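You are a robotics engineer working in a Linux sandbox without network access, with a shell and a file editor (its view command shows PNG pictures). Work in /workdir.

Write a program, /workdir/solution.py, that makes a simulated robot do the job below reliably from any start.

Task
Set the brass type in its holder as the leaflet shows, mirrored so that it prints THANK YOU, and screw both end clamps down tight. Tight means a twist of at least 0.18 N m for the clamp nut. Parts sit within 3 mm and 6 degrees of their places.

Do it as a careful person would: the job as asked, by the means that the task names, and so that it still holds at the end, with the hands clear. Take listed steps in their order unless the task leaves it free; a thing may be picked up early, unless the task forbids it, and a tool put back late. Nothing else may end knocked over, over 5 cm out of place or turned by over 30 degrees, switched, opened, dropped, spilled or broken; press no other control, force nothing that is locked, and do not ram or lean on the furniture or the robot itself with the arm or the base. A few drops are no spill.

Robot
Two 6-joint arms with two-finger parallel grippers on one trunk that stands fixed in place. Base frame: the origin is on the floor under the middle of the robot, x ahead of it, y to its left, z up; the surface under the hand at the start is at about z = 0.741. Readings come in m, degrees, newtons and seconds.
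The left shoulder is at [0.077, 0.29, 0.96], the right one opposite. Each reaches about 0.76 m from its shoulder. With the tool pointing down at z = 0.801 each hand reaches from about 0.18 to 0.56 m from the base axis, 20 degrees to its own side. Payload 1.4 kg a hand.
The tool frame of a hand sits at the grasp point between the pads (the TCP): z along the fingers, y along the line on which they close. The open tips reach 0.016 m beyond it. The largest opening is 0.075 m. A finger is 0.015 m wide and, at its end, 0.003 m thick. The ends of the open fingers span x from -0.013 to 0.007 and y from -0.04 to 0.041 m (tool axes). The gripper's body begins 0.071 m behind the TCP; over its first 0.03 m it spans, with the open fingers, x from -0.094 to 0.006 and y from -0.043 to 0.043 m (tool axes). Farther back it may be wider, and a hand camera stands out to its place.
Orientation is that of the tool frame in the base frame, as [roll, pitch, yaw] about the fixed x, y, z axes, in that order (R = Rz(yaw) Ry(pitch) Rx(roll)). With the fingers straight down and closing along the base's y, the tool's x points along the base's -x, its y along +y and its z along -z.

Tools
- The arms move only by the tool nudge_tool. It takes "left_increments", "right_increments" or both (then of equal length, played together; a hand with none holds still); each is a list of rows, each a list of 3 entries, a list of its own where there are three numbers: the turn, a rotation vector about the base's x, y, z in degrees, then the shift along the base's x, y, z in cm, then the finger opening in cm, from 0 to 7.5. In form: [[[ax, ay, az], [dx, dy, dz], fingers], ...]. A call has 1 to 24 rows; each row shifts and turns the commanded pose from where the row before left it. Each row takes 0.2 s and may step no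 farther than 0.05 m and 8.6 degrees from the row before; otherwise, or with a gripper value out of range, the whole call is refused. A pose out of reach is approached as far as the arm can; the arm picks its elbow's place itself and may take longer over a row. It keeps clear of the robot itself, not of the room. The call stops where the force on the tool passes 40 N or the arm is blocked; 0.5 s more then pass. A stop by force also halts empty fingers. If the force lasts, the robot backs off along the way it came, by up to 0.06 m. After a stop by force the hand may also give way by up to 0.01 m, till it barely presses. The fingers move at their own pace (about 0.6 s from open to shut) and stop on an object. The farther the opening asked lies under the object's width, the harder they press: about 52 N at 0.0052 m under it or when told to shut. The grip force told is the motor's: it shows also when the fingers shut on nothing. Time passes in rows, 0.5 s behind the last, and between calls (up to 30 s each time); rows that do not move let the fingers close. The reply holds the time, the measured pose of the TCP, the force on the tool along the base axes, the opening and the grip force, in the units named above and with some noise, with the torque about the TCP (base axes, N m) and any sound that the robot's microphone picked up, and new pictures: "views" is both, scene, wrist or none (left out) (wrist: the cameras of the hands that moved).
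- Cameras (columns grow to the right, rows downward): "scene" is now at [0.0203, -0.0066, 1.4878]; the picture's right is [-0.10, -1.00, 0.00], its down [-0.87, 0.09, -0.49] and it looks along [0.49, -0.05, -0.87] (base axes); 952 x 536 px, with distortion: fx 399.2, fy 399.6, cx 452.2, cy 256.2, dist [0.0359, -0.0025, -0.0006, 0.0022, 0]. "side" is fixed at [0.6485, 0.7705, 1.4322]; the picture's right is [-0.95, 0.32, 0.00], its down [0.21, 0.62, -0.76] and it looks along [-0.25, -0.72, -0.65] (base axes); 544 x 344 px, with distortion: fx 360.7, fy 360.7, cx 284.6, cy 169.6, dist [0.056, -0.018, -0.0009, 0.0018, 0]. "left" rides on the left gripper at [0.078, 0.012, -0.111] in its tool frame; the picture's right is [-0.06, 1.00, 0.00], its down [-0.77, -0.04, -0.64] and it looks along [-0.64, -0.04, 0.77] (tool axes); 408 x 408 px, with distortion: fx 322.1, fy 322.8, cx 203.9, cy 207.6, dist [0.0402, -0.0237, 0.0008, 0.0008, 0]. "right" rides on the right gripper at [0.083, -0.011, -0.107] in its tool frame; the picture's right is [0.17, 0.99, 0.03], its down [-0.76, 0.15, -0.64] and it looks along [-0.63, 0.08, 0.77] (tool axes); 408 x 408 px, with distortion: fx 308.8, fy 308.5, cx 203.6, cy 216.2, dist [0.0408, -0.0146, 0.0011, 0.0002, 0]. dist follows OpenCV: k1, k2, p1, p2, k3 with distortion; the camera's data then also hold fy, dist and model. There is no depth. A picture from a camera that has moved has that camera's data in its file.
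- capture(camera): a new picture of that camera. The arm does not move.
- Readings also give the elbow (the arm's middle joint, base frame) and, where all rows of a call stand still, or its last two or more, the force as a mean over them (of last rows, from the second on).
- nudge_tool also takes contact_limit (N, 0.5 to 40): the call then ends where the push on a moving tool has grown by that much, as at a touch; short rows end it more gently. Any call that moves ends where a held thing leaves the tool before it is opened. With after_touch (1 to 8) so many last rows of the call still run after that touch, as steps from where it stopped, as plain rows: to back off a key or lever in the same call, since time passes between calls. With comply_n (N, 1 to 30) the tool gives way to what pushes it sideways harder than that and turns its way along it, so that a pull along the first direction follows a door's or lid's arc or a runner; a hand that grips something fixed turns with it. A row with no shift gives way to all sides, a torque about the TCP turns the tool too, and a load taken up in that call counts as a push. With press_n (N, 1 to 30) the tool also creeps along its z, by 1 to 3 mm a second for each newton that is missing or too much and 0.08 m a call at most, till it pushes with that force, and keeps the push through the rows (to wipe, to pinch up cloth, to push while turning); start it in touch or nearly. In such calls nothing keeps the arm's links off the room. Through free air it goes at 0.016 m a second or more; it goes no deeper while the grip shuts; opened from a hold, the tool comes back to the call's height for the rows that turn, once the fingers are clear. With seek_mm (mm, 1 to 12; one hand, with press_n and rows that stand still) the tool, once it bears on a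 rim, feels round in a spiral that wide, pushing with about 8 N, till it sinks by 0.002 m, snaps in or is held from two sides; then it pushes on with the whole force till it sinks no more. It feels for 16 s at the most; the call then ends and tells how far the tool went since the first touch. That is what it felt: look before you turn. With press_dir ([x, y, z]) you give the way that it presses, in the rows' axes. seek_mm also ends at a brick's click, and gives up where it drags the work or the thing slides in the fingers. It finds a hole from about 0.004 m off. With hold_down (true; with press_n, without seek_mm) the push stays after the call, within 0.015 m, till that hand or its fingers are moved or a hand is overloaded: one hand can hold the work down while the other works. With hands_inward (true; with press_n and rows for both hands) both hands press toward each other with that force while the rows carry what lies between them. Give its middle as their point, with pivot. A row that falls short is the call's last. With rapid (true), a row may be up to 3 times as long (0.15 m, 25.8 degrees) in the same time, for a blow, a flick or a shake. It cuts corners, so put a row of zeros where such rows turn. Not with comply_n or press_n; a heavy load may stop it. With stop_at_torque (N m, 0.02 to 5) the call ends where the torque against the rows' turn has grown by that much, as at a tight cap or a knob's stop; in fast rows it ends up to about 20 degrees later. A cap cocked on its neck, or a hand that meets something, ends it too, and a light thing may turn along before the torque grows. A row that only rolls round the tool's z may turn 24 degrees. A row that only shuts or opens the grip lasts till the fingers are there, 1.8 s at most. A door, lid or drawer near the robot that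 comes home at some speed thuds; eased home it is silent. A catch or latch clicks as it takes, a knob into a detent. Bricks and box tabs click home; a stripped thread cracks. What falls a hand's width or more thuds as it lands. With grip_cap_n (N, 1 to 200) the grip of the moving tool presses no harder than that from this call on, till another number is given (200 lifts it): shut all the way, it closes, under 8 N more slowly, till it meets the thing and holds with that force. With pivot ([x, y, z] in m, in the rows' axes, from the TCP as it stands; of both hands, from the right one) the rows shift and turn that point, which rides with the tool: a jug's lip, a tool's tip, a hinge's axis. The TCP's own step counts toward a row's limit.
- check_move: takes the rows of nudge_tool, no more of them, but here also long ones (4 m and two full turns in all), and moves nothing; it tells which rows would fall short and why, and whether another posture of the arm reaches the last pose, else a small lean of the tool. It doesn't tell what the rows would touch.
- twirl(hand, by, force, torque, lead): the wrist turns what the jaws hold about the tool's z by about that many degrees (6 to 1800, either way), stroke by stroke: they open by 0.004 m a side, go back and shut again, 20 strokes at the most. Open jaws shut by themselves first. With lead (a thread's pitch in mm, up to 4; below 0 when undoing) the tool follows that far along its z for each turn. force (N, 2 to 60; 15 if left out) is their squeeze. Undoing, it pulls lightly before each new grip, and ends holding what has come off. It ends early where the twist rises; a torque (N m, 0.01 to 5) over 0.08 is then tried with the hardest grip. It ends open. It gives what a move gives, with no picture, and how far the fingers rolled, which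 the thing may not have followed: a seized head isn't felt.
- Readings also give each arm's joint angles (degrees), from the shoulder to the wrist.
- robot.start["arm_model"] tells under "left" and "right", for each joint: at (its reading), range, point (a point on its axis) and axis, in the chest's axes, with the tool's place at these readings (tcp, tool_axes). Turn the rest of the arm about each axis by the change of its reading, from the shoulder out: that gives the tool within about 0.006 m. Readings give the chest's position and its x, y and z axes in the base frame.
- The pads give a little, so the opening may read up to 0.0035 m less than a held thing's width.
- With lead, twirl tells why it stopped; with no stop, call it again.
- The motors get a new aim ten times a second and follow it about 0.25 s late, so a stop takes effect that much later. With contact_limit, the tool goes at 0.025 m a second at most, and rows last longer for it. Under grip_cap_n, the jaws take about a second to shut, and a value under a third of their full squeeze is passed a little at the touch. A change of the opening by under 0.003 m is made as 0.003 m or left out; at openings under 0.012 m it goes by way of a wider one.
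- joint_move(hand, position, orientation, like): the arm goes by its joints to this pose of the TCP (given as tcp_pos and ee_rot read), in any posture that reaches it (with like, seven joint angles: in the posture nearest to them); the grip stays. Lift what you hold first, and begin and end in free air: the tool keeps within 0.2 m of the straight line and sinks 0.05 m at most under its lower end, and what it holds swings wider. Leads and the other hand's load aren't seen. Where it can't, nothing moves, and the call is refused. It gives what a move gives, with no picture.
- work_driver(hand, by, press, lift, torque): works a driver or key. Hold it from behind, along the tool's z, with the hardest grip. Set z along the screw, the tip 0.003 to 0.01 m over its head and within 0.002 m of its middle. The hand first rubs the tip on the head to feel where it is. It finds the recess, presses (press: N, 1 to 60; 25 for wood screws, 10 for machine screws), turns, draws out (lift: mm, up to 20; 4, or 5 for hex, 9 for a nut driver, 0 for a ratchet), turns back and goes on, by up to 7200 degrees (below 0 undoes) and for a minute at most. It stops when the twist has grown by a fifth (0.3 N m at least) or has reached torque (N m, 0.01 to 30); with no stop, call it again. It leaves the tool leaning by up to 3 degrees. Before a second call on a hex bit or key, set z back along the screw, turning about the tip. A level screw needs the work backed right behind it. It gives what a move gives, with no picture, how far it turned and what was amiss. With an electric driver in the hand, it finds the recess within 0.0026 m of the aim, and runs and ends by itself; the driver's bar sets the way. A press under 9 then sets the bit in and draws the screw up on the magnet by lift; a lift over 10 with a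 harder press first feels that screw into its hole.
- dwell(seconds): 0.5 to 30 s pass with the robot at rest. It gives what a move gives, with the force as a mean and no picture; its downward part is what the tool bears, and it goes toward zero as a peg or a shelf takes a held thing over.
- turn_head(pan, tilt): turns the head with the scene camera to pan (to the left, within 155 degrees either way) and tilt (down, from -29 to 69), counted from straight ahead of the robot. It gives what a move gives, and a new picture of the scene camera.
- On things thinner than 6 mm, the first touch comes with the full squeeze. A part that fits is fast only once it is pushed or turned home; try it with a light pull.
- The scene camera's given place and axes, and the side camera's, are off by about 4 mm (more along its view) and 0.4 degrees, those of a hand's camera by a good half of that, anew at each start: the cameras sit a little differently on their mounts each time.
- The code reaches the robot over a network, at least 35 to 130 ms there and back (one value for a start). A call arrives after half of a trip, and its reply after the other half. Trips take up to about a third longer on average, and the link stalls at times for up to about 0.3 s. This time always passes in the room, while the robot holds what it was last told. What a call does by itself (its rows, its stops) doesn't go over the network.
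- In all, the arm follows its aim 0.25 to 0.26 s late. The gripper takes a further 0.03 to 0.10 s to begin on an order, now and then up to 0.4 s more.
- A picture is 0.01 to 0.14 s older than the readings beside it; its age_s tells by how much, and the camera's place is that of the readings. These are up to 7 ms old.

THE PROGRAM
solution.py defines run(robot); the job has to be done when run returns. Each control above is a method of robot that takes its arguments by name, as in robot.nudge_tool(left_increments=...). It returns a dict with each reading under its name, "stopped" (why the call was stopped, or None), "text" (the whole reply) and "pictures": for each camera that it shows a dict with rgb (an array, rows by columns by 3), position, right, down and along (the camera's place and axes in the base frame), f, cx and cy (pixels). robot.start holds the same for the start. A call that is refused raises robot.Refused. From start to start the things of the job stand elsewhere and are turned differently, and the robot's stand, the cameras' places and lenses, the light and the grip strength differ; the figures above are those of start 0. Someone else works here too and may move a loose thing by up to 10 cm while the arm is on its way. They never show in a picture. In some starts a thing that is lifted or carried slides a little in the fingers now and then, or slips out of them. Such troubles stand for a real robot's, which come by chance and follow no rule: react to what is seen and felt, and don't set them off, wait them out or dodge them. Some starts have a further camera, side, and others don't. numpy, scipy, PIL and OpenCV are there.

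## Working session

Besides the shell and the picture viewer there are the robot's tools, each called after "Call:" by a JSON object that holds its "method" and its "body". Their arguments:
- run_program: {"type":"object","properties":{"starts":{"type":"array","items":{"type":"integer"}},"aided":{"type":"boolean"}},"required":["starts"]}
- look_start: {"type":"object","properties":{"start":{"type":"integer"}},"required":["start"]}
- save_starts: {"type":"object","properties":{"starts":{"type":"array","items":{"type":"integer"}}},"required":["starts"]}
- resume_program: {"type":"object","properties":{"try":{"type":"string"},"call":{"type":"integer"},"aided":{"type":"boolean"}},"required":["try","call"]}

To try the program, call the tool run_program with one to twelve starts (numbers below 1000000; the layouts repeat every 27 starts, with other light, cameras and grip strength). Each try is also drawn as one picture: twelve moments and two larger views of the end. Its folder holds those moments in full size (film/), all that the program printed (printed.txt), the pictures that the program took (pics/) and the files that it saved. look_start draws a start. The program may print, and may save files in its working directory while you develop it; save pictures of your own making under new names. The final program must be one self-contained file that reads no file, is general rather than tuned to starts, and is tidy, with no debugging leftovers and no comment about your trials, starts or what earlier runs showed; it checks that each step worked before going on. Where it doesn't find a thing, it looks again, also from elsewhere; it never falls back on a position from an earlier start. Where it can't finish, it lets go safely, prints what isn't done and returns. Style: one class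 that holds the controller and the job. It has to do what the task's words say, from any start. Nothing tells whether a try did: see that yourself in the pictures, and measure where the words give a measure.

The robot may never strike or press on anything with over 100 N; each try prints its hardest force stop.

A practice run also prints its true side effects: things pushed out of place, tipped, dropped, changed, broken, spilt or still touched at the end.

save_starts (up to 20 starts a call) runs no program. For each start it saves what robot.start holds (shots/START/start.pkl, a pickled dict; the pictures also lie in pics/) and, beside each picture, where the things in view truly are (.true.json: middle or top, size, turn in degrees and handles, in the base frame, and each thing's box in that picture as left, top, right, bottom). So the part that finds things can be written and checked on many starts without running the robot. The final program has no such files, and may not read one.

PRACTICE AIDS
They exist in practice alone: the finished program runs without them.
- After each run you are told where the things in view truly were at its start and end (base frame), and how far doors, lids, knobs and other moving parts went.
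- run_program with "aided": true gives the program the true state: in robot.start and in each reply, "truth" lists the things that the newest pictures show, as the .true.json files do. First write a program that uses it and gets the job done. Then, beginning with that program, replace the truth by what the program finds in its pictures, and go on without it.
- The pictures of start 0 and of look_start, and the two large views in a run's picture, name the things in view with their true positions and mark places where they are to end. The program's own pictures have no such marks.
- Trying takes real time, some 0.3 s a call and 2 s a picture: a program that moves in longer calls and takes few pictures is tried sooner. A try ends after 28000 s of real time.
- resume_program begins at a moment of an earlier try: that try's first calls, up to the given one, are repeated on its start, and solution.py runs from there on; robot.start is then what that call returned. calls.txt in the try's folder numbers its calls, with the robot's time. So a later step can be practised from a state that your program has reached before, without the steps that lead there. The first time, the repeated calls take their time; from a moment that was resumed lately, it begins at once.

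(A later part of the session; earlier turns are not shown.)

```bash
cd /workdir && wc -l src/* && cat src/68_job* && cat src/64_look*
```

```text
   118 src/10_geometry.py
   172 src/20_shapes.py
   112 src/25_grasp.py
   265 src/30_vision.py
    97 src/35_bench.py
   212 src/40_arm.py
    53 src/50_settings.py
   104 src/60_control.py
   149 src/62_move.py
   248 src/64_look.py
   133 src/66_plan.py
   487 src/68_job.py
     4 src/90_run.py
  2154 total

    # ------------------------------------------------------------ handling a part

    def confirm(self, arm, part):
        planned = self.place_of(part)
        if not self.spot(arm, part):
            self.forget(part)
            raise Setback(f"the {part.name} is not where it was")
        if abs(between(planned, self.place_of(part))[5]) > 9 * DEG:
            raise Setback(f"the {part.name} is turned otherwise than it seemed")

    def close_on(self, arm, part, heading):
        """Shuts the fingers and checks the part by its width, which alone tells for sure how the O is turned."""
        self.set_fingers(arm, 0)
        self.say("  width", arm.width * 1e3, span(part.name, heading) * 1e3)
        misfit, crosswise = (abs(arm.width + PAD_GIVE - span(part.name, heading + turn)) for turn in (0, 90 * DEG))
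        if part.name == "O" and crosswise < 1 * MM:
            self.belief.mean[part.slots[3]] += 90 * DEG
            raise Setback("the O stands a quarter turn from how it seemed")
        if misfit > (16 * MM if part.name == STRAY else 8 * MM if part.name in TOPPLED else 2 * MM):
            self.forget(part)
            self.fumbles.append(self.tool(arm) @ pose(0, rotation(np.pi * EY)))
            raise Setback(f"the {part.name} was not gripped")
        self.fumbles.clear()

    def pick(self, part, move):
        """Comes down on the part by steps, with a look at each, grips it and lifts it."""
        arm, grasp = move.arm, grasp_pose(part.name, move.heading, move.lean, move.offset)
        self.say("MOVE", part.name, move.arm.hand, move.heading / DEG, move.lean / DEG, move.offset * 1e3, move.final, move.effort)
        self.use(arm)
        self.travel(arm, shifted(self.place_of(part) @ grasp, 30 * MM * EZ), opening_for(part.name, move.heading))
        self.confirm(arm, part)
        self.glide(arm, shifted(self.place_of(part) @ grasp, 7 * MM * EZ), 0.2)
        self.spot(arm, part)
        self.lower(arm, self.place_of(part) @ grasp)
        self.say("  grasp error", between(self.place_of(part) @ grasp, self.tool(arm)) * U6)
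        self.close_on(arm, part, squared(part.name, move.heading))
        self.learn_grip(arm, part)
        self.say("  moved by closing", self.offset(arm, self.place_of(part)) * U6)
        self.glide(arm, self.raised(self.tool(arm)))

    def carried(self, arm, place):
        """The tool's pose that puts the held part in this place."""
        return place @ inverse(arm.grip)

    def offset(self, arm, place):
        """How far the held part is from this place, in the place's axes."""
        return between(place, self.tool(arm) @ arm.grip)

    def steer(self, arm, place):
        self.lower(arm, self.carried(arm, place), arm.grip[:3, 3])

    def touch_down(self, arm, place):
        """Lowers the held part on to the place till something bears it; gives its offset from there."""
        self.steer(arm, shifted(place, -7 * MM * EZ))
        self.say("  touched down", self.offset(arm, place) * U6)
        return self.offset(arm, place)

    def ease(self, arm):
        """Takes the strain off the joints, so that the hand does not spring away when it opens."""
        self.drive(arm, [arm.joints + (arm.command - arm.joints).clip(*arm.lag[::-1])])

    def open_up(self, arm):
        self.ease(arm)
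        arm.held = None
        self.set_fingers(arm, arm.width + 12 * MM)

    def let_go(self, arm, level):
        """Leaves the held part standing on this level above the bench; True if it is then seen there."""
        part, place = arm.held, self.tool(arm) @ arm.grip
        part.level = level
        self.relocate(part.slots, place, 1.5 * MM, 3 * DEG)
        self.open_up(arm)
        self.glide(arm, shifted(self.tool(arm), 30 * MM * EZ), 0.2)
        view = self.look(arm)
        self.see_holder(view)
        return self.track(view, part) or self.inspect(part)

    def check_approach(self, arm):
        view = self.look(arm)
        self.see_grip(arm, view)
        self.see_holder(view)

    def set_down(self, arm, place, doubt=2 * MM):
        """Carries the held part to a place on the bench and feels its way down the last bit."""
        self.travel(arm, self.carried(arm, shifted(place, 25 * MM * EZ)))
        self.check_approach(arm)
        self.glide(arm, self.carried(arm, shifted(place, doubt * EZ)), 0.15)
        self.touch_down(arm, place)

    def put_down(self, arm, place):
        self.set_down(arm, place, 14 * MM if arm.held.name == STRAY else 2 * MM)
        self.let_go(arm, 0.0)

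    def sweep(self, part, move):
        """Pushes a part along the bench and sees where it has got to."""
        arm, planned = move.arm, self.middle_of(part)
        self.say("SWEEP", part.name, arm.hand, polar_of(arm.chain, move.start) * [1 / DEG, 1e3, 1e3, 1 / DEG, 1 / DEG, 1 / DEG], move.shift * 1e3, move.gain * 1e3)
        self.use(arm)
        self.travel(arm, shifted(move.start, 30 * MM * EZ), 0)
        self.confirm(arm, part)
        self.glide(arm, shifted(move.start, self.middle_of(part) - planned + 5 * MM * EZ), 0.2)
        self.spot(arm, part)
        start, end = (shifted(tool, self.middle_of(part) - planned) for tool in (move.start, move.end))
        self.lower(arm, start)
        self.glide(arm, end, 0.12)
        self.say("  swept", mismatch(end, self.tool(arm)) * U6)
        self.glide(arm, shifted(end, -8 * MM * unit(move.shift)), 0.12)
        self.belief.mean[part.slots[:2]] += move.shift[:2]
        self.inspect(part)

    def roll(self, part, move):
        """Tips a toppled type on to its next face; a zigzag of such rolls brings up all its faces in turn."""
        arm, lie, self.zigzag = move.arm, TOPPLED[part.name], -self.zigzag
        rolled = tipping(part.name, -90 * DEG) @ upright((lie.size[0] + lie.size[2]) / 2 * EX, self.zigzag)
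        self.pick(part, move)
        place = self.place_of(part) @ tipping(part.name, ROLL_ANGLE) @ rolled
        part.name, arm.grip, arm.looks = lie.rolled, arm.grip @ rolled, arm.looks @ rolled
        self.put_down(arm, place)
        self.identify(part)

    def turn_over(self, nut, move):
        """Tips an upturned nut on to its rim and then, without letting it roll out of the fingers, on to its collar."""
        arm = move.arm
        self.pick(nut, move)
        place = self.place_of(nut) @ upright(0, move.heading)
        self.set_down(arm, place @ tipping("nut", ROLL_ANGLE) @ upright(0, -move.heading))
        self.open_up(arm)
        tool = place @ grasp_pose("nut", 0, ROLL_LEAN, NUT_RADIUS + NUT_HEIGHT - ROLL_INSET)
        self.glide(arm, shifted(self.tool(arm), 8 * MM * EZ))
        self.glide(arm, shifted(tool, 8 * MM * EZ))
        self.lower(arm, tool)
        self.close_on(arm, nut, 0)
        on_rim, flat = (place @ tipping("nut", angle - 90 * DEG) @ pose(2 * NUT_RADIUS * EX)
                        for angle in (0, ROLL_ANGLE))
        nut.name, arm.held = "nut", nut
        arm.grip = inverse(self.tool(arm)) @ on_rim @ pose(-NUT_HEIGHT * EZ)
        arm.looks = np.array([arm.mount @ arm.grip])
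        self.put_down(arm, flat)
        self.identify(nut)

    def seat(self, step, back=0.0, height=0.0, turn=0.0):
        """A step's seat, or a place to its left and above it."""
        return self.holder() @ shifted(step.seat, (-back, 0, height)) @ upright(0, turn)

    def come_over(self, arm, step, turn, back=0.0):
        """Brings the held part from well above its seat past its neighbour's top and down to the rim."""
        above, near = (self.seat(step, step.way_in + back, height - step.seat[2, 3], turn)
                       for height in (46 * MM, 30 * MM))
        self.travel(arm, self.carried(arm, above))
        self.check_approach(arm)
        self.glide(arm, self.carried(arm, near), 0.15)
        self.check_approach(arm)
        self.say("  over", self.offset(arm, self.seat(step, turn=turn)) * U6)
        for height in (25 * MM, 19.5 * MM) if step.way_in else ():
            self.steer(arm, self.seat(step, step.way_in + back, height, turn))
        self.steer(arm, self.seat(step, step.way_in / 4 + back, step.rim + 1.5 * MM, turn))

    def leave_seated(self, arm, step):
        part = arm.held
        if self.let_go(arm, PLATE_THICKNESS + BEVEL) and self.sits(step, part):
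            step.part = part

    def set_type(self, step, move):
        """Sets the held type down between the rails, and lifts it a little anew till it is close to its neighbour."""
        arm, inside, grounded, misses = move.arm, False, False, 0
        for attempt in range(len(TYPE_RETRIES)):
            back = TYPE_RETRIES[0 if inside else misses]
            if inside:
                hop = [self.seat(step, back, height, move.turn) for height in (7 * MM, 5 * MM)]
                self.follow(arm, [self.carried(arm, place) for place in hop], 0.1)
            else:
                self.come_over(arm, step, move.turn, back)
            inside = self.touch_down(arm, self.seat(step, back, 0, move.turn))[2] < 3 * MM
            if not inside:
                misses += 1
                continue
            self.ease(arm)
            self.check_approach(arm)
            self.say("  eased", self.offset(arm, self.seat(step)) * U6)
            if not grounded or self.offset(arm, self.seat(step))[2] < 0:
                self.ground(arm, self.seat(step)[2, 3])
                grounded = True
            self.say("  grounded", self.offset(arm, self.seat(step)) * U6)
            if abs(self.offset(arm, self.seat(step, TYPE_RETRIES[0]))[0]) < (1.2 + 0.15 * attempt) * MM:
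                return self.leave_seated(arm, step)
        raise Setback(f"the {step.name} did not go into its seat")

    def set_clamp(self, step, move):
        """Slips the held clamp over its stud; a landing on the stud's top tells better where the clamp is."""
        arm, doubt = move.arm, 5 * MM
        for back in CLAMP_RETRIES:
            self.come_over(arm, step, move.turn, back)
            height = self.touch_down(arm, self.seat(step, back, 0, move.turn))[2]
            if height < 3 * MM:
                self.ground(arm, self.seat(step)[2, 3])
                return self.leave_seated(arm, step)
            if step.rim - doubt < height < step.rim - 0.5 * MM:
                self.ground(arm, self.seat(step)[2, 3] + step.rim - 0.5 * MM)
            if height < step.rim:
                doubt = 2 * MM
        raise Setback("the clamp did not go on to its stud")

    def sits(self, step, part, tolerance=2.5 * MM):
        error = between(self.seat(step), self.place_of(part))
        self.say("SITS", part.name, error * U6)
        turn = 0 if part.name == "nut" else wrap(error[5], np.pi if part.name in REVERSIBLE else 2 * np.pi)
        return np.linalg.norm(error[:3]) < tolerance and abs(turn) < 5 * DEG

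    # ------------------------------------------------------------ the nuts

    def stroke(self, arm, step, tool, sweep):
        """Turns the gripped nut clockwise from this pose of the tool; True once it is tight."""
        def along(angle):
            return shifted(turned(tool, -angle * EZ, self.seat(step)[:3, 3]), -angle * THREAD_LEAD * EZ)

        def progress():
            return sweep / 2 - mismatch(along(sweep / 2), self.tool(arm))[5]

        for _ in range(10):
            angles = np.linspace(progress(), sweep, 30)[1:]
            if angles[0] > sweep - 5 * DEG or self.follow(arm, map(along, angles), 0.8, stop_at_torque=SNUG_TORQUE):
                break
            twists = []
            for angle in np.arange(progress(), sweep, 3 * DEG)[1:]:
                self.drive(arm, [self.joints_for(arm, along(angle))] * 2)
                twists.append(arm.twist)
                self.say("   twist", (step.turned + angle) / DEG, (angle - progress()) / DEG, arm.twist * 100)
                if any(len(twists) >= count and min(twists[-count:]) > least for count, least in TIGHT):
                    self.say("TIGHT", (step.turned + progress()) / DEG, np.array(twists) * 100)
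                    return True
                if len(twists) > 1 and max(twists[-2:]) < 0.14:
                    break
        step.turned += progress()
        self.say("  stroke", step.turned / DEG, mismatch(along(sweep), self.tool(arm)) * U6, arm.twist, arm.width * 1e3)
        return False

    def start_nut(self, step, move):
        """Sets the held nut on its stud and turns it till a light pull shows that the thread has taken it."""
        arm, nut = move.arm, move.arm.held
        for _ in range(8):
            self.come_over(arm, step, move.turn)
            if np.linalg.norm(self.touch_down(arm, self.seat(step, 0, step.rim, move.turn))[:2]) > 1.5 * MM:
                continue
            step.turned = 0.0
            self.stroke(arm, step, self.carried(arm, self.seat(step, 0, step.rim - 3 * MM, move.turn)), move.sweep)
            before = self.tool(arm)
            self.glide(arm, shifted(before, 9 * MM * EZ), 0.1)
            self.say("  pulled", mismatch(before, self.tool(arm)) * U6)
            if self.tool(arm)[2, 3] < before[2, 3] + 4 * MM:
                step.part, nut.level = nut, PLATE_THICKNESS + step.seat[2, 3]
                self.relocate(nut.slots, self.seat(step), 1 * MM, np.pi)
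                self.open_up(arm)
                return
        raise Setback("the thread did not take the nut")

    def tighten(self, step):
        """Screws the started nut down, stroke by stroke."""
        move = self.plan_strokes(step)
        arm, grasp = move.arm, grasp_pose("nut", move.heading, move.lean, 0)
        self.say("STROKES", arm.hand, move.heading / DEG, move.lean / DEG, move.sweep / DEG)

        def grasping(turn=0.0):
            return self.seat(step, 0, max(THREAD_LENGTH - step.turned * THREAD_LEAD, 0) + 0.5 * MM, turn) @ grasp

        self.use(arm)
        self.travel(arm, shifted(grasping(), 15 * MM * EZ), opening_for("nut", 0))
        self.see_holder(self.look(arm))
        self.glide(arm, grasping(), 0.15)
        for count in range(int(1.5 * THREAD_LENGTH / THREAD_LEAD / move.sweep)):
            if self.tool(arm)[2, 3] > grasping()[2, 3] + 3 * MM:
                self.lower(arm, grasping())
            self.say("  regrip", mismatch(grasping(), self.tool(arm)) * U6)
            self.set_fingers(arm, 0)
            if abs(arm.width + PAD_GIVE - 2 * NUT_RADIUS) > 2 * MM:
                raise Setback("the nut was not gripped")
            tight = self.stroke(arm, step, grasping(), move.sweep)
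            self.open_up(arm)
            if tight:
                return
            if count % 3 == 1:
                self.see_holder(self.look(arm))
            self.follow(arm, [grasping(turn) for turn in np.linspace(-move.sweep, 0, 30)[1:]])
< truncated lines 299-486 >
...ch() - place[2, 3]) * EZ))
                    self.open_up(arm)
                self.glide(arm, self.raised(self.tool(arm)))

    def work(self):
        if self.persist(self.prepare):
            self.persist(self.gather)
            for _ in range(2 * len(self.steps)):
                if not self.persist(self.advance):
                    break
                if self.steps[-1].done:
                    self.persist(self.proofread)
                    break
        if not self.persist(self.stand_back):
            self.abandon()
        undone = [step.name for step in self.steps if not step.done]
        print("Not done: " + ", ".join(undone) if undone else "The type is set and both clamps are tight.")

    # ------------------------------------------------------------ looking

    def look(self, arm):
        """A new picture of the hand's camera; while the fingers are empty they tell where the camera sits."""
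        view = make_view(self.call("capture", camera=arm.hand)["pictures"][arm.hand])
        if arm.mount is None:
            arm.mount = inverse(view.pose) @ arm.reading
        if arm.held is None and np.trace(arm.mount_spread[:3, :3]) > (0.2 * MM) ** 2:
            fit = fit_shape(view, finger_shape(arm.width), arm.mount, arm.mount_spread)
            self.say("    mount", round(fit.share, 2), between(arm.mount, fit.pose) * U6)
            if fit.share > 0.6:
                arm.mount = fit.pose
                arm.mount_spread = np.linalg.inv(np.linalg.inv(arm.mount_spread) + blunted(fit, 0.2 * MM, 0.5 * DEG))
        view.arm, view.blockers = arm, hand_solids(arm.mount, arm.width)
        view.slots, view.camera = arm.slots, lambda mean: self.tool(arm, mean) @ inverse(arm.mount)
        return view

    def look_with_head(self, direction):
        for arm in self.arms:
            self.park(arm)
        view = make_view(self.call("turn_head", pan=direction[0], tilt=direction[1])["pictures"]["scene"])
        view.direction = direction
        view.slots, view.camera = self.head_slots, lambda mean: view.pose @ screw(mean[self.head_slots])
        return view

    def sight(self, view, slots, place):
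        """How a thing's pose in the camera's frame follows from the unknowns, and which of them matter."""
        return lambda mean: inverse(view.camera(mean)) @ place(mean), np.r_[view.slots, self.bench_slot, slots]

    def screens(self, view, but=None):
        """The solids of the parts, in the camera's frame."""
        places = [(part, self.place_of(part)) for part in self.lying() if part.name]
        places += [(arm.held, self.tool(arm) @ arm.grip) for arm in self.arms if arm.held]
        local = inverse(view.camera(self.belief.mean))
        return [(local @ place, SHAPES[part.name].solids[0]) for part, place in places if part is not but]

    def see_holder(self, view):
        """Ties the camera to the holder; if that shows clearly where it was not expected, the arm has given way."""
        predict, slots = self.sight(view, self.holder_slots, self.holder)
        (guess, spread), screens = foresee(self.belief, predict, slots), self.screens(view)
        if in_sight(view, apply(guess, HOLDER.edges[:, :3]), screens).sum() < 40:
            return False
        fit = fit_holder(view, guess, spread, screens)
        self.note("holder", fit, guess, view)
        sighting = (predict, slots, fit.pose, blunted(fit, 0.15 * MM, 0.15 * DEG))
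        if fit.share > 0.6 and assimilate(self.belief, *sighting):
            return True
        if fit.share < 0.8 or view.arm is None:
            return False
        doubt_unknowns(self.belief, view.slots[PLAY], 4 * PLAY_SIZE)
        doubt_unknowns(self.belief, view.slots[STRETCH], ARM_SIGMA[STRETCH])
        return assimilate(self.belief, *sighting)

    def accept(self, view, part, fit):
        predict, slots = self.sight(view, part.slots, lambda mean: self.place_of(part, mean))
        turn = np.array([2, 2, 1e4 if part.name in ROUND else 0.5]) * DEG
        information = blunted(fit, 0.2 * MM, turn, 0.008)
        return fit.share > 0.6 and assimilate(self.belief, predict, slots, fit.pose, information)

    def track(self, view, part):
        """Refines the place of a part that should be just where it was."""
        guess, spread = foresee(self.belief, *self.sight(view, part.slots, lambda mean: self.place_of(part, mean)))
        screens = self.screens(view, part)
        screens += [(inverse(view.camera(self.belief.mean)) @ self.holder(), planes) for planes in HOLDER.solids[1:]]
        fit = fit_shape(view, SHAPES[part.name], guess, spread + ROUGH / 4, screens)
        self.note("track " + part.name, fit, guess, view)
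        return self.accept(view, part, fit)

    def search(self, view, part):
        """Looks for a part all round its place, and lays what is amiss to the part rather than to the arm."""
        camera, place, offsets = view.camera(self.belief.mean), self.place_of(part), (-8 * MM, 0, 8 * MM)
        fit = max((fit_shape(view, SHAPES[part.name], inverse(camera) @ shifted(place, shift), ROUGH)
                   for shift in corners(offsets, offsets, (0,))), key=lambda fit: fit.share)
        self.note("search " + part.name, fit, inverse(camera) @ place, view)
        if fit.share < 0.72:
            return False
        self.relocate(part.slots, place, 12 * MM, 5 * DEG, 4 * MM)
        return self.accept(view, part, fit)

    def spot(self, arm, part):
        """Looks at a part that the hand is about to touch; a stretched arm is less sure of where it is."""
        view = self.look(arm)
        if part.name == STRAY:
            self.see_holder(view)
            return True
        if arm.joints[2] < STRETCHED:
            return self.search(view, part) or self.track(view, part)
        return self.track(view, part) or self.search(view, part)

    def recognise(self, view, part, names):
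        """Looks for a part near its place, however it is turned, and gives it the name that fits it best."""
        camera = view.camera(self.belief.mean)
        middle = inverse(camera) @ pose(self.middle_of(part))
        found = suggestions(view, middle, 16 * MM, names)
        fits = [(fit_shape(view, SHAPES[name], guess, ROUGH), score, name) for score, name, guess in found]
        self.say("   recognise", self.place_of(part)[:2, 3] * 1e3, [(n, round(s, 2), round(f.share, 2)) for f, s, n in fits])
        fits = [entry for entry in fits if entry[0].share > 0.62]
        if not fits:
            return False
        fit, _, name = max(fits, key=lambda entry: entry[0].share / 2 + entry[1])
        if name in TOPPLED and part.name in TOPPLED and self.track(view, part):
            return True
        place = camera @ fit.pose
        if any(other.name and other is not part and np.linalg.norm((self.place_of(other) - place)[:3, 3]) < 10 * MM
               for other in self.lying()):
            return False
        part.name = name
        self.relocate(part.slots, place, 20 * MM, 10 * DEG)
        self.note("recognise " + name, fit, fit.pose, view)
        return self.accept(view, part, fit)

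    def see_grip(self, arm, view):
        """Checks how the held part sits; it has slid if it is clearly neither as first seen nor as it then stood."""
        axes, outline = np.kron(np.eye(2), arm.grip[:3, :3]), SHAPES[arm.held.name]
        fit = fit_shape(view, outline, arm.looks[0], axes.T @ np.diag(GRIP_SIGMA ** 2) @ axes)
        self.note("grip", fit, arm.looks[0], view)
        now, *before = (project(view, apply(place, outline.box[1::2])) for place in (fit.pose, *arm.looks))
        if fit.share > 0.6 and np.linalg.norm(now - before, axis=2).mean(1).min() > 1:
            slide = max((inverse(place) @ fit.pose for place in arm.looks), key=np.trace)
            self.say("   SLID", between(np.eye(4), slide) * U6)
            arm.grip, arm.looks = arm.grip @ slide, arm.looks @ slide

    def learn_grip(self, arm, part):
        """Sees how a part that still stands on its ground sits in the closed fingers."""
        place, outline = self.place_of(part), SHAPES[part.name]
        arm.held, arm.grip = part, squeezed(part.name, inverse(self.tool(arm)) @ place)
        axes, view, top = np.kron(np.eye(2), arm.grip[:3, :3]), self.look(arm), outline.box[1, 2] * EZ
        fit = fit_shape(view, outline, arm.mount @ arm.grip, 4 * axes.T @ np.diag(GRIP_SIGMA ** 2) @ axes)
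        self.note("grip", fit, arm.mount @ arm.grip, view)
        arm.grip = shifted(arm.grip, apply(inverse(arm.mount) @ fit.pose, top) - apply(arm.grip, top))
        arm.looks = np.array([fit.pose, arm.mount @ arm.grip])
        self.ground(arm, place[2, 3])

    def ground(self, arm, height):
        """Moves the held part's estimate along the line of sight, where pictures tell little, to a known height."""
        place = self.tool(arm) @ arm.grip
        sight = apply(place, SHAPES[arm.held.name].box[1, 2] * EZ) - (self.tool(arm) @ inverse(arm.mount))[:3, 3]
        sight[2] = min(sight[2], -0.7 * np.linalg.norm(sight[:2]))
        arm.grip = inverse(self.tool(arm)) @ shifted(place, sight / sight[2] * (height - place[2, 3]))

    def vantages(self, arm, point):
        """Poses from which the hand's camera sees a point of the bench well, the best first."""
        above = pose((max(point[0], STAND_FRONT + 0.1), point[1], self.bench() + TRAVEL_HEIGHT))
        bearing, reach, height = polar_of(arm.chain, above)[:3]
        for heading in np.array([0, 45, -45]) * DEG:
            for back, lean in itertools.product((0, 0.03, 0.06, 0.1), np.array([0, 15, 28, 40]) * DEG):
                tool = polar_pose(arm.chain, bearing, max(reach, 0.24) - back, height, heading, lean)
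                joints = self.joints_for(arm, tool)
                if freedom(arm.chain, joints) > 6 * DEG and self.headroom(arm, tool, joints) > 25 * MM:
                    yield tool
                    break

    def views(self, part):
        """Pictures of a part by the nearer hand's camera, from one side after another."""
        point = self.place_of(part)[:3, 3]
        arm = self.arms[int(point[1] < 0)]
        self.use(arm)
        for tool in self.vantages(arm, point):
            self.travel(arm, tool, 50 * MM)
            view = self.look(arm)
            self.see_holder(view)
            yield view

    def inspect(self, part):
        """Looks for a part that may have moved a little; one that is not found is forgotten."""
        found = any(self.recognise(view, part, [part.name]) or self.track(view, part) for view in self.views(part))
        if not found:
            self.forget(part)
        return found

    def identify(self, part):
        """Finds out what a thing is; it has toppled if it is a blank block from every side."""
        kinds = [kind_of(part.name)] if part.name else self.missing()
        names = {*STOCK, UPTURNED, *(name for name in TOPPLED if kind_of(name) in kinds)}
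        for view in self.views(part):
            if self.recognise(view, part, names) and part.name not in TOPPLED:
                return

    def chart(self, view):
        """A map from a picture of the head, with the cells that the holder, the known parts and big things cover."""
        camera = view.camera(self.belief.mean)
        bench, eye = bench_map(view, camera, self.bench() + PLATE_THICKNESS), camera[:3, 3]
        bodies = [apply(self.holder(), corners((-length, length), (-width, width), (-PLATE_THICKNESS, top)))
                  for _, _, length, width, _, top in PLANS["holder"][:2]]
        holder = np.max([silhouette(bench, eye, body) for body in bodies], 0)
        bench.holder, bench.parts = cv2.dilate(holder, disc(3 * MM)) > 0, 0 * holder
        for part in self.lying():
            cells = silhouette(bench, eye, apply(self.place_of(part), SHAPES[part.name or "nut"].box))
            if bench.odd[cells > 0].mean() < 0.15:
                self.forget(part)
            else:
                bench.parts |= cells
        bench.big, tall = tall_things(bench, holder | bench.parts)
        if self.room is None:
            self.room = MAP_STEP * cv2.distanceTransform(1 - tall * (bench.points[..., 0] > 0.56), cv2.DIST_L2, 5)
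        return bench

    def find_holder(self):
        for direction in HEAD_DIRECTIONS:
            view = self.look_with_head(direction)
            guess = guess_holder(bench_map(view, view.pose, self.bench() + PLATE_THICKNESS))
            if guess is not None:
                self.relocate(self.holder_slots, guess, 8 * MM, 3 * DEG)
                if self.see_holder(view):
                    self.first_view = view
                    self.chart(view)
                    return
        raise Setback("the holder was not found")

    def calibrate(self, arm):
        """Learns where the arm truly is by looking at the holder from several sides."""
        self.use(arm)
        self.look(arm)
        seen = 0
        for along, height, heading in CALIBRATION_VIEWS:
            bearing, reach = polar_of(arm.chain, self.holder() @ pose(-arm.side * along * EX))[:2]
            lean = np.interp(reach, (0.42, 0.52), (0, 22 * DEG))
            polar = (bearing, min(reach, 0.5), self.bench() + height, arm.side * heading * DEG, lean)
            self.travel(arm, polar_pose(arm.chain, *polar), 50 * MM)
            seen += self.see_holder(self.look(arm))
            if seen == 3:
                return
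        raise Setback(f"the {arm.hand} hand's camera did not find the holder")

    def missing(self):
        """The names of the parts that have not been found, unless those that have fallen over make up for them."""
        names = [part.name for part in self.parts if part.name]
        absent = list((Counter(STOCK) - Counter(names)).elements())
        return absent if len(absent) > sum(name not in STOCK for name in names) else []

    def survey(self):
        """Finds the parts that are missing: the head shows where something lies, and a hand's camera what it is."""
        self.parts = [part for part in self.parts if part.name]
        for radius, direction in itertools.product((0.47, 0.8), HEAD_DIRECTIONS):
            bench = self.chart(self.look_with_head(direction))
            places = [place for place in loose_things(bench, bench.odd * ~bench.holder)
                      if np.linalg.norm(place - self.holder()[:3, 3]) < radius]
            places.sort(key=lambda place: (place[1] > 0, abs(place[1])))
            strangers = [self.add_part(None, place) for place in places]
            for part in strangers:
                known = [ground_plan(other.name, self.place_of(other)) for other in self.lying() if other.name]
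                if not self.missing() or any(gap_to(plan, self.middle_of(part)[None]) < 4 * MM for plan in known):
                    self.forget(part)
                else:
                    self.identify(part)
            if not self.missing() and not any(part.name for part in strangers):
                return
```

```bash
cd /workdir && cat src/20_shapes* && cat src/25_grasp*
```

```text
# ---------------------------------------------------------------- the parts, the holder and the hand

ROW = ("T", "H", "A", "N", "K", "heart", "Y", "O", "U")
TYPE_WIDTH = {name: width * MM for name, width in zip(ROW, (15.5, 17.0, 18.2, 17.6, 16.5, 21.0, 17.6, 18.9, 17.1))}
TYPE_DEPTH, TYPE_BODY, TYPE_HEIGHT = 21.0 * MM, 21.1 * MM, 22.6 * MM
REVERSIBLE = ("H", "N", "O")
# A type that has toppled is a plain block, which is narrow along its axis 0, 1 or 2.
TOPPLED = {f"{name} (toppled, {axis})": np.roll([TYPE_WIDTH[name], TYPE_DEPTH, TYPE_DEPTH], axis)
           for name in ROW for axis in range(3)}
UPTURNED, ON_RIM, STRAY = "nut (upturned)", "nut (on its rim)", "fallen part"
# How a part lies once it has been tipped over its edge on the +x side.
ROLLED = {UPTURNED: ON_RIM, ON_RIM: "nut",
          **{f"{name} (toppled, {axis})": f"{name} (toppled, {(axis - 1) % 3})" for name in ROW for axis in range(3)}}
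ROUND = ("nut", UPTURNED, STRAY)
# Outlines of the mirrored faces in mm, with the raised metal to the left of the line.
GLYPHS = {
    "T": [[(6.6, 8.2), (-6.6, 8.2), (-6.6, 4.4), (-1.9, 4.4), (-1.9, -8.2), (1.9, -8.2), (1.9, 4.4), (6.6, 4.4)]],
    "H": [[(-7.2, -8.2), (-3.4, -8.2), (-3.4, -1.9), (3.4, -1.9), (3.4, -8.2), (7.2, -8.2), (7.2, 8.2),
           (3.4, 8.2), (3.4, 1.9), (-3.4, 1.9), (-3.4, 8.2), (-7.2, 8.2)]],
    "A": [[(1.9, 8.2), (-1.9, 8.2), (-7.8, -8.2), (-3.9, -8.2), (-2.6, -4.4), (2.6, -4.4), (3.9, -8.2), (7.8, -8.2)],
          [(0, 2.9), (1.5, -1.3), (-1.5, -1.3)]],
    "N": [[(-7.3, -8.2), (-3.5, -8.2), (3.5, 2.2), (3.5, -8.2), (7.3, -8.2), (7.3, 8.2), (3.5, 8.2),
           (-3.5, -2.2), (-3.5, 8.2), (-7.3, 8.2)]],
    "K": [[(2.8, 8.2), (2.8, 1.8), (-2.4, 8.2), (-7, 8.2), (-1.3, 1.2), (-7, -8.2), (-2.7, -8.2), (1.6, -0.9),
           (2.8, -2.2), (2.8, -8.2), (6.6, -8.2), (6.6, 8.2)]],
    "heart": [[(0, -8.2)] + arc(4.5, 3.1, 4.7, -42, 163, 9) + arc(-4.5, 3.1, 4.7, 17, 222, 9)[1:]],
    "Y": [[(-1.9, -1.5), (-1.9, -8.2), (1.9, -8.2), (1.9, -1.5), (7.7, 8.2), (3.4, 8.2), (0, 2.2), (-3.4, 8.2),
           (-7.7, 8.2)]],
    "O": [arc(0, 0, 8.2), arc(0, 0, 4.3)[::-1]],
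    "U": [[(-3.5, 8.2), (-7.3, 8.2)] + arc(0, -0.9, 7.3, 180, 360, 10) + [(7.3, 8.2), (3.5, 8.2)]
          + arc(0, -0.9, 3.5, 360, 180, 7)],
}
CLAMP_NOSE, CLAMP_TAIL, CLAMP_WIDTH, CLAMP_HEIGHT, CLAMP_HOLE = 37.7 * MM, 12.9 * MM, 20.7 * MM, 10.8 * MM, 3.6 * MM
CLAMP_MIDDLE = (CLAMP_TAIL - CLAMP_NOSE) / 2
NUT_RADIUS, NUT_HEIGHT, NUT_HOLE, NUT_RIM, NUT_COLLAR = 12.7 * MM, 12 * MM, 3.0 * MM, 9 * MM, 7.8 * MM
NUT_BOX = corners((-NUT_RADIUS, NUT_RADIUS), (-NUT_RADIUS, NUT_RADIUS), (0, NUT_HEIGHT))
PLATE_END, PLATE_SIDE, PLATE_THICKNESS = 144.2 * MM, 31.35 * MM, 10.8 * MM
RAIL_END, RAIL_INSIDE, RAIL_OUTSIDE, RAIL_HEIGHT = 93.2 * MM, 11.7 * MM, 15.9 * MM, 8.8 * MM
RAIL_MIDDLE = (RAIL_INSIDE + RAIL_OUTSIDE) / 2
STRIPE_END, STRIPE_INSIDE, STRIPE_HEIGHT = 29.9 * MM, 23.9 * MM, 1.2 * MM
TAB_END, TAB_SIDE, TAB_HEIGHT = 166.8 * MM, 12.0 * MM, 3.6 * MM
# The plate's rim is bevelled, so the parts stand this far above the edges that show.
BEVEL = 1.2 * MM
STUD_PLACE, STUD_RADIUS, STUD_HEIGHT = 119.65 * MM, 3 * MM, 18.2 * MM

# One finger in the tool's frame, y counted from its gripping face: the outline that the hand camera sees.
FINGER_OUTLINE = MM * np.array([[-43.8, 1.4, -28.8], [-6.9, -0.1, 14.4], [5.7, 0.3, 15.8], [5.8, 2.9, 14.0],
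                                [5.9, 7.4, -12.2], [6.05, 26.25, -57.6]])
FINGER_PIECES = [MM * np.vstack(rings) for rings in (
    (corners((-7, 6), (0, 3), (16,)), corners((-30, 6), (0, 7.6), (-12,))),
    (corners((-30, 6), (0, 7.6), (-12,)), corners((-70, 6), (0, 27), (-58, -90))))]
PALM = MM * corners((-90, 7), (-80, 80), (-120, -62))
FINGER_SOLIDS = [[solid(piece * [1, side, 1]) for piece in FINGER_PIECES] for side in (-1, 1)]
PALM_SOLID = solid(PALM)
TIP = 16 * MM

# On leaving a face across its edge, the colour changes in any way, turns greener, darkens or brightens.
PLAIN, TINT, PALE, DARK = range(4)
EDGE_COLOUR = np.array([[0, 0, 0], [0, 0, 0], [-0.65, -0.62, -0.44], [0.58, 0.58, 0.58]])


def line_samples(start, end, spacing, look=PLAIN, weight=1.0, skip=0.5 * MM):
    """Rows of point, direction, look and weight along an edge."""
    start, end = np.asarray(start, float), np.asarray(end, float)
    length = np.linalg.norm(end - start)
    count = max(1, round((length - 2 * skip) / spacing))
    along = skip + (np.arange(count)[:, None] + 0.5) / count * (length - 2 * skip)
    direction = (end - start) / length
    return np.c_[start + along * direction, np.tile(np.r_[direction, look, weight], (count, 1))]


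def ring_samples(outline, height, spacing, look=PLAIN, weight=1.0):
    ring = np.c_[outline, np.full(len(outline), height)]
    return np.vstack([line_samples(a, b, spacing, look, weight) for a, b in zip(ring, np.roll(ring, -1, 0))])


def block(outline, low, high, spacing, top=(PLAIN, 1.0), sides=1.0, foot=1.0):
    """The edges and the solid of an upright prism."""
    edges = [ring_samples(outline, high, spacing, *top), ring_samples(outline, low, spacing, PLAIN, foot)]
    edges += [line_samples((*c, low), (*c, high), spacing, PLAIN, sides) for c in outline]
    edges = np.vstack(edges)
    return edges[edges[:, 7] > 0], solid([(*c, z) for c in outline for z in (low, high)])


def shape(blocks, extra, box):
    return Record(edges=np.vstack([edges for edges, _ in blocks] + extra), solids=[s for _, s in blocks], box=box)


def type_shape(name):
    half, deep = TYPE_WIDTH[name] / 2, TYPE_DEPTH / 2
    body = block(rectangle(-half, half, -deep, deep), 0, TYPE_BODY, 2.5 * MM, top=(PLAIN, 0.5), foot=0.7)
    face = [ring_samples(MM * np.array(ring), TYPE_HEIGHT, 2 * MM, PALE) for ring in GLYPHS[name]]
    return shape([body], face, corners((-half, half), (-deep, deep), (0, TYPE_HEIGHT)))


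def toppled_shape(size):
    x, y, z = size / [2, 2, 1]
    return shape([block(rectangle(-x, x, -y, y), 0, z, 2.5 * MM, foot=0.7)], [], corners((-x, x), (-y, y), (0, z)))


def clamp_shape():
    """The clamp's frame stands under its hole; its nose points along -x."""
    outline = rectangle(-CLAMP_NOSE, CLAMP_TAIL, -CLAMP_WIDTH / 2, CLAMP_WIDTH / 2)
    hole = ring_samples(arc(0, 0, CLAMP_HOLE, 0, 330, 12), CLAMP_HEIGHT, 3 * MM, DARK)
    return shape([block(outline, 0, CLAMP_HEIGHT, 2.5 * MM)], [hole],
                 corners((-CLAMP_NOSE, CLAMP_TAIL), (-CLAMP_WIDTH / 2, CLAMP_WIDTH / 2), (0, CLAMP_HEIGHT)))


def nut_shape(*tiers):
    """A nut from the radius, the lower and the upper level of each of its discs that show."""
    hole = ring_samples(arc(0, 0, NUT_HOLE, 0, 330, 12), NUT_HEIGHT, 3 * MM, DARK)
    return shape([block(arc(0, 0, radius, 0, 350, 36), low, high, 3 * MM, sides=0, foot=0)
                  for radius, low, high in tiers], [hole], NUT_BOX)


def rim_shape():
    """A nut that stands on its rim, with its collar toward +x; below its hole it mirrors the bench."""
    frame = pose((-NUT_HEIGHT / 2, 0, NUT_RADIUS), rotation(90 * DEG * EY))
    nut = nut_shape((NUT_RADIUS, 0, NUT_RIM), (NUT_COLLAR, NUT_RIM, NUT_HEIGHT))
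    edges = np.vstack([nut.edges, ring_samples(arc(0, 0, NUT_RADIUS, 0, 350, 36), 0, 3 * MM),
                       ring_samples(arc(0, 0, NUT_HOLE, 330, 0, 12), 0, 3 * MM, DARK)])
    edges = edges[edges[:, 0] < NUT_HOLE]
    return Record(edges=np.c_[apply(frame, edges[:, :3]), edges[:, 3:6] @ frame[:3, :3].T, edges[:, 6:]],
                  solids=[planes @ inverse(frame) for planes in nut.solids],
                  box=corners((-NUT_HEIGHT / 2, NUT_HEIGHT / 2), (-NUT_RADIUS, NUT_RADIUS), (0, 2 * NUT_RADIUS)))


def holder_shape():
    """The plate's sides mirror the green bench, so its top stands out by its tint all round."""
    spacing, floor = 4 * MM, -PLATE_THICKNESS
    plate = rectangle(-PLATE_END, PLATE_END, -PLATE_SIDE, PLATE_SIDE)
    blocks = [block(plate, floor, 0, spacing, top=(TINT, 1.0), sides=0, foot=0)]
    for side in (-1, 1):
        rail = rectangle(-RAIL_END, RAIL_END, *sorted((side * RAIL_INSIDE, side * RAIL_OUTSIDE)))
        tab = rectangle(*sorted((side * (PLATE_END - 5 * MM), side * TAB_END)), -TAB_SIDE, TAB_SIDE)
        blocks += [block(rail, 0, RAIL_HEIGHT, 9 * MM, top=(PLAIN, 0.4), sides=0, foot=0),
                   block(tab, floor, floor + TAB_HEIGHT, spacing, top=(PLAIN, 0.6), sides=0, foot=0)]
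    stripe = ring_samples(rectangle(-STRIPE_END, STRIPE_END, -PLATE_SIDE, -STRIPE_INSIDE), STRIPE_HEIGHT, 2 * MM, TINT)
    return shape(blocks, [stripe[stripe[:, 1] > MM - PLATE_SIDE]], None)


def finger_shape(opening):
    edges = []
    for side in (-1, 1):
        chain = (FINGER_OUTLINE + opening / 2 * EY) * [1, side, 1]
        chain[0] += 0.25 * (chain[1] - chain[0])
        chain[-1] += 0.2 * (chain[-2] - chain[-1])
        edges += [line_samples(a, b, 3 * MM) for a, b in zip(chain, chain[1:])]
    return Record(edges=np.vstack(edges), solids=[])


def hand_solids(tool, opening):
    """The fingers and the palm as pairs of pose and solid."""
    return [(tool, PALM_SOLID)] + [(tool @ pose(side * opening / 2 * EY), piece)
                                   for side, pieces in zip((-1, 1), FINGER_SOLIDS) for piece in pieces]


def kind_of(name):
    """What a part is, however it lies."""
    return name.split(" (")[0]


SHAPES = {**{name: type_shape(name) for name in ROW},
          **{name: toppled_shape(size) for name, size in TOPPLED.items()},
          "clamp": clamp_shape(),
          "nut": nut_shape((NUT_RADIUS, 0, NUT_HEIGHT)),
          UPTURNED: nut_shape((NUT_RADIUS, 0, NUT_RIM), (NUT_COLLAR, NUT_RIM, NUT_HEIGHT)),
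          ON_RIM: rim_shape(),
          STRAY: Record(edges=np.zeros((0, 8)), solids=[solid(NUT_BOX)], box=NUT_BOX)}
HOLDER = holder_shape()
PLATE = Record(edges=HOLDER.edges[HOLDER.edges[:, 6] == TINT], solids=HOLDER.solids)


# ---------------------------------------------------------------- grasps and the room that they need

HEADINGS = np.arange(24) * 15 * DEG
LEANS = np.array([5, 15, 22, 29, 36, 42, 47, 51, 53, 55]) * DEG
SWEEP_BANKS = np.array([55, 50, 45]) * DEG
# A part to be rolled is taken with this lean, so far behind its front, and tipped till it settles by itself.
ROLL_LEAN, ROLL_INSET, ROLL_ANGLE = 47 * DEG, 12.5 * MM, 78 * DEG
LEEWAY = 13 * MM
OFFSETS = np.array([0, -2, 2, -4, 4, -5.5, 5.5, -7]) * MM
# Ground plans as rows of middle x and y, half length and width, rounding and height.
PLANS = {**{name: [(0, 0, *SHAPES[name].box[-1, :2], 0, SHAPES[name].box[-1, 2])] for name in (*ROW, *TOPPLED, ON_RIM)},
         "clamp": [(CLAMP_MIDDLE, 0, CLAMP_TAIL - CLAMP_MIDDLE, CLAMP_WIDTH / 2, 0, CLAMP_HEIGHT)],
         **{name: [(0, 0, 0, 0, NUT_RADIUS, NUT_HEIGHT)] for name in ROUND},
         None: [(0, 0, 0, 0, 14 * MM, TYPE_HEIGHT)],
         "holder": [(0, 0, PLATE_END, PLATE_SIDE, 0, 0), (0, 0, TAB_END, TAB_SIDE, 0, -2 * MM),
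                    *((0, side * RAIL_MIDDLE, RAIL_END, RAIL_MIDDLE - RAIL_INSIDE, 0, RAIL_HEIGHT) for side in (-1, 1)),
                    *((side * STUD_PLACE, 0, 0, 0, STUD_RADIUS, STUD_HEIGHT) for side in (-1, 1))]}


def spaced(start, end, spacing):
    return np.linspace(start, end, 2 + int(np.abs(end - start).max() / spacing))


def skin(points, spacing):
    """Points all over the sides of a body that tapers from its first four corners to its last four."""
    rings = spaced(points[[0, 1, 3, 2]], points[[4, 5, 7, 6]], spacing)
    return np.vstack([spaced(a, b, spacing)[1:] for ring in rings for a, b in zip(ring, np.roll(ring, 1, 0))])


FINGER_SKIN = np.vstack([skin(FINGER_PIECES[0], 3.5 * MM), skin(FINGER_PIECES[1][[0, 1, 2, 3, 4, 6, 8, 10]], 12 * MM)])
PALM_SKIN = skin(MM * corners((-96, 7), (-48, 48), (-56, -100)), 25 * MM)
CAMERA_SKIN = skin(MM * corners((-20, 20), (-13, 13), (-20, 0)), 7 * MM)
WRIST_SKIN = skin(MM * corners((-145, 0), (-35, 35), (-135, -260)), 40 * MM)


def hand_skin(mount, *openings):
    fingers = [(FINGER_SKIN + opening / 2 * EY) * [1, side, 1] for opening in openings for side in (-1, 1)]
    return np.vstack([*fingers, PALM_SKIN, apply(inverse(mount), CAMERA_SKIN)])


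def ground_plan(name, place):
    """A thing's ground plan in the base frame, with its yaw added to each row."""
    plan = np.array(PLANS[name])
    plan[:, [0, 1, 5]] = apply(place, plan[:, [0, 1, 5]])
    return np.c_[plan, np.full(len(plan), yaw_of(place))]


def gap_to(plan, points):
    """The least distance from the points to the things of a ground plan."""
    offsets = (points[:, None, :2] - plan[:, :2]) @ [1, 1j] * np.exp(-1j * plan[:, 6])
    outside = np.abs([offsets.real, offsets.imag]) - plan[:, 2:4].T[:, None]
    aside = np.hypot(*outside.clip(0)) + outside.max(0).clip(None, 0) - plan[:, 4]
    return np.maximum(aside, points[:, 2:] - plan[:, 5]).min(initial=1)


def squared(name, heading):
    """The nearest heading at which the fingers lie flat on the part."""
    return heading if name in ROUND else heading - wrap(heading, 90 * DEG)


def span(name, heading):
    """How wide a part is between fingers of this heading."""
    return 2 * NUT_RADIUS if name in ROUND else np.ptp(SHAPES[name].box @ rotation(heading * EZ)[:, 1])


def grasp_pose(name, heading, lean, offset):
    """The tool's pose in the part's frame, with the fingertips moved forward from its middle by the offset."""
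    axes, middle = tool_axes(heading, lean), 0
    if name == "clamp":
        middle = CLAMP_MIDDLE if abs(np.sin(heading)) > 0.7 else -3 * MM
    lowest = np.array([min(lean / (45 * DEG), 1) * 6 * MM, 0, TIP])
    height = (RAIL_HEIGHT + 2.3 * MM if name in ROW else 2.8 * MM) + (6 * MM - lowest[0]) * np.sin(lean)
    return pose(middle * EX + rotation(heading * EZ) @ [offset, 0, height] - axes @ lowest, axes)


def sweep_pose(body, heading, bank):
    """The tool's pose with the flank on the camera's side against a part, and the tips a little past its middle."""
    axes, middle = tool_axes(heading, 0, bank), body[::2].mean(0)
    past = 0.55 * np.ptp(body[:, 2]) * unit(axes[:, 2] * [1, 1, 0])
    behind = (((body - middle) @ axes[:, 0]).min() - 6 * MM) * axes[:, 0]
    return pose(middle + past + behind + 5.5 * MM * EZ - TIP * axes[:, 2], axes)


def tipping(name, angle):
    """A part's pose in its own frame once it is tipped by this angle over its edge on the +x side."""
    return turned(np.eye(4), angle * EY, SHAPES[name].box[-1, 0] * EX)


def squeezed(name, grip):
    """A part's pose in the tool's frame once the closing fingers have squared and centred it."""
    middle = apply(grip, SHAPES[name].box.mean(0))
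    across = grip[1, :3] * [1, 1, 0]
    across = unit(across if name in ROUND else across * (np.abs(across) == np.abs(across).max()))
    normal = grip[:3, :3] @ across
    turn = unit(np.cross(normal, EY)) * np.arccos(np.clip(normal[1], -1, 1))
    return shifted(turned(grip, turn, middle), -middle[1] * EY)


def offsets_for(name):
    return OFFSETS[:1] if name in ROUND else OFFSETS


def opening_for(name, heading):
    return span(name, heading) + LEEWAY * (2 if name == STRAY else 1)


def clockwise_room(efforts):
    """For each grasp in a table of efforts, how far its heading can turn clockwise through possible grasps."""
    runs = np.cumprod([np.roll(efforts < np.inf, count, 1) for count in range(14)], 0)
    return runs[1:].sum(0) * HEADINGS[1]
```

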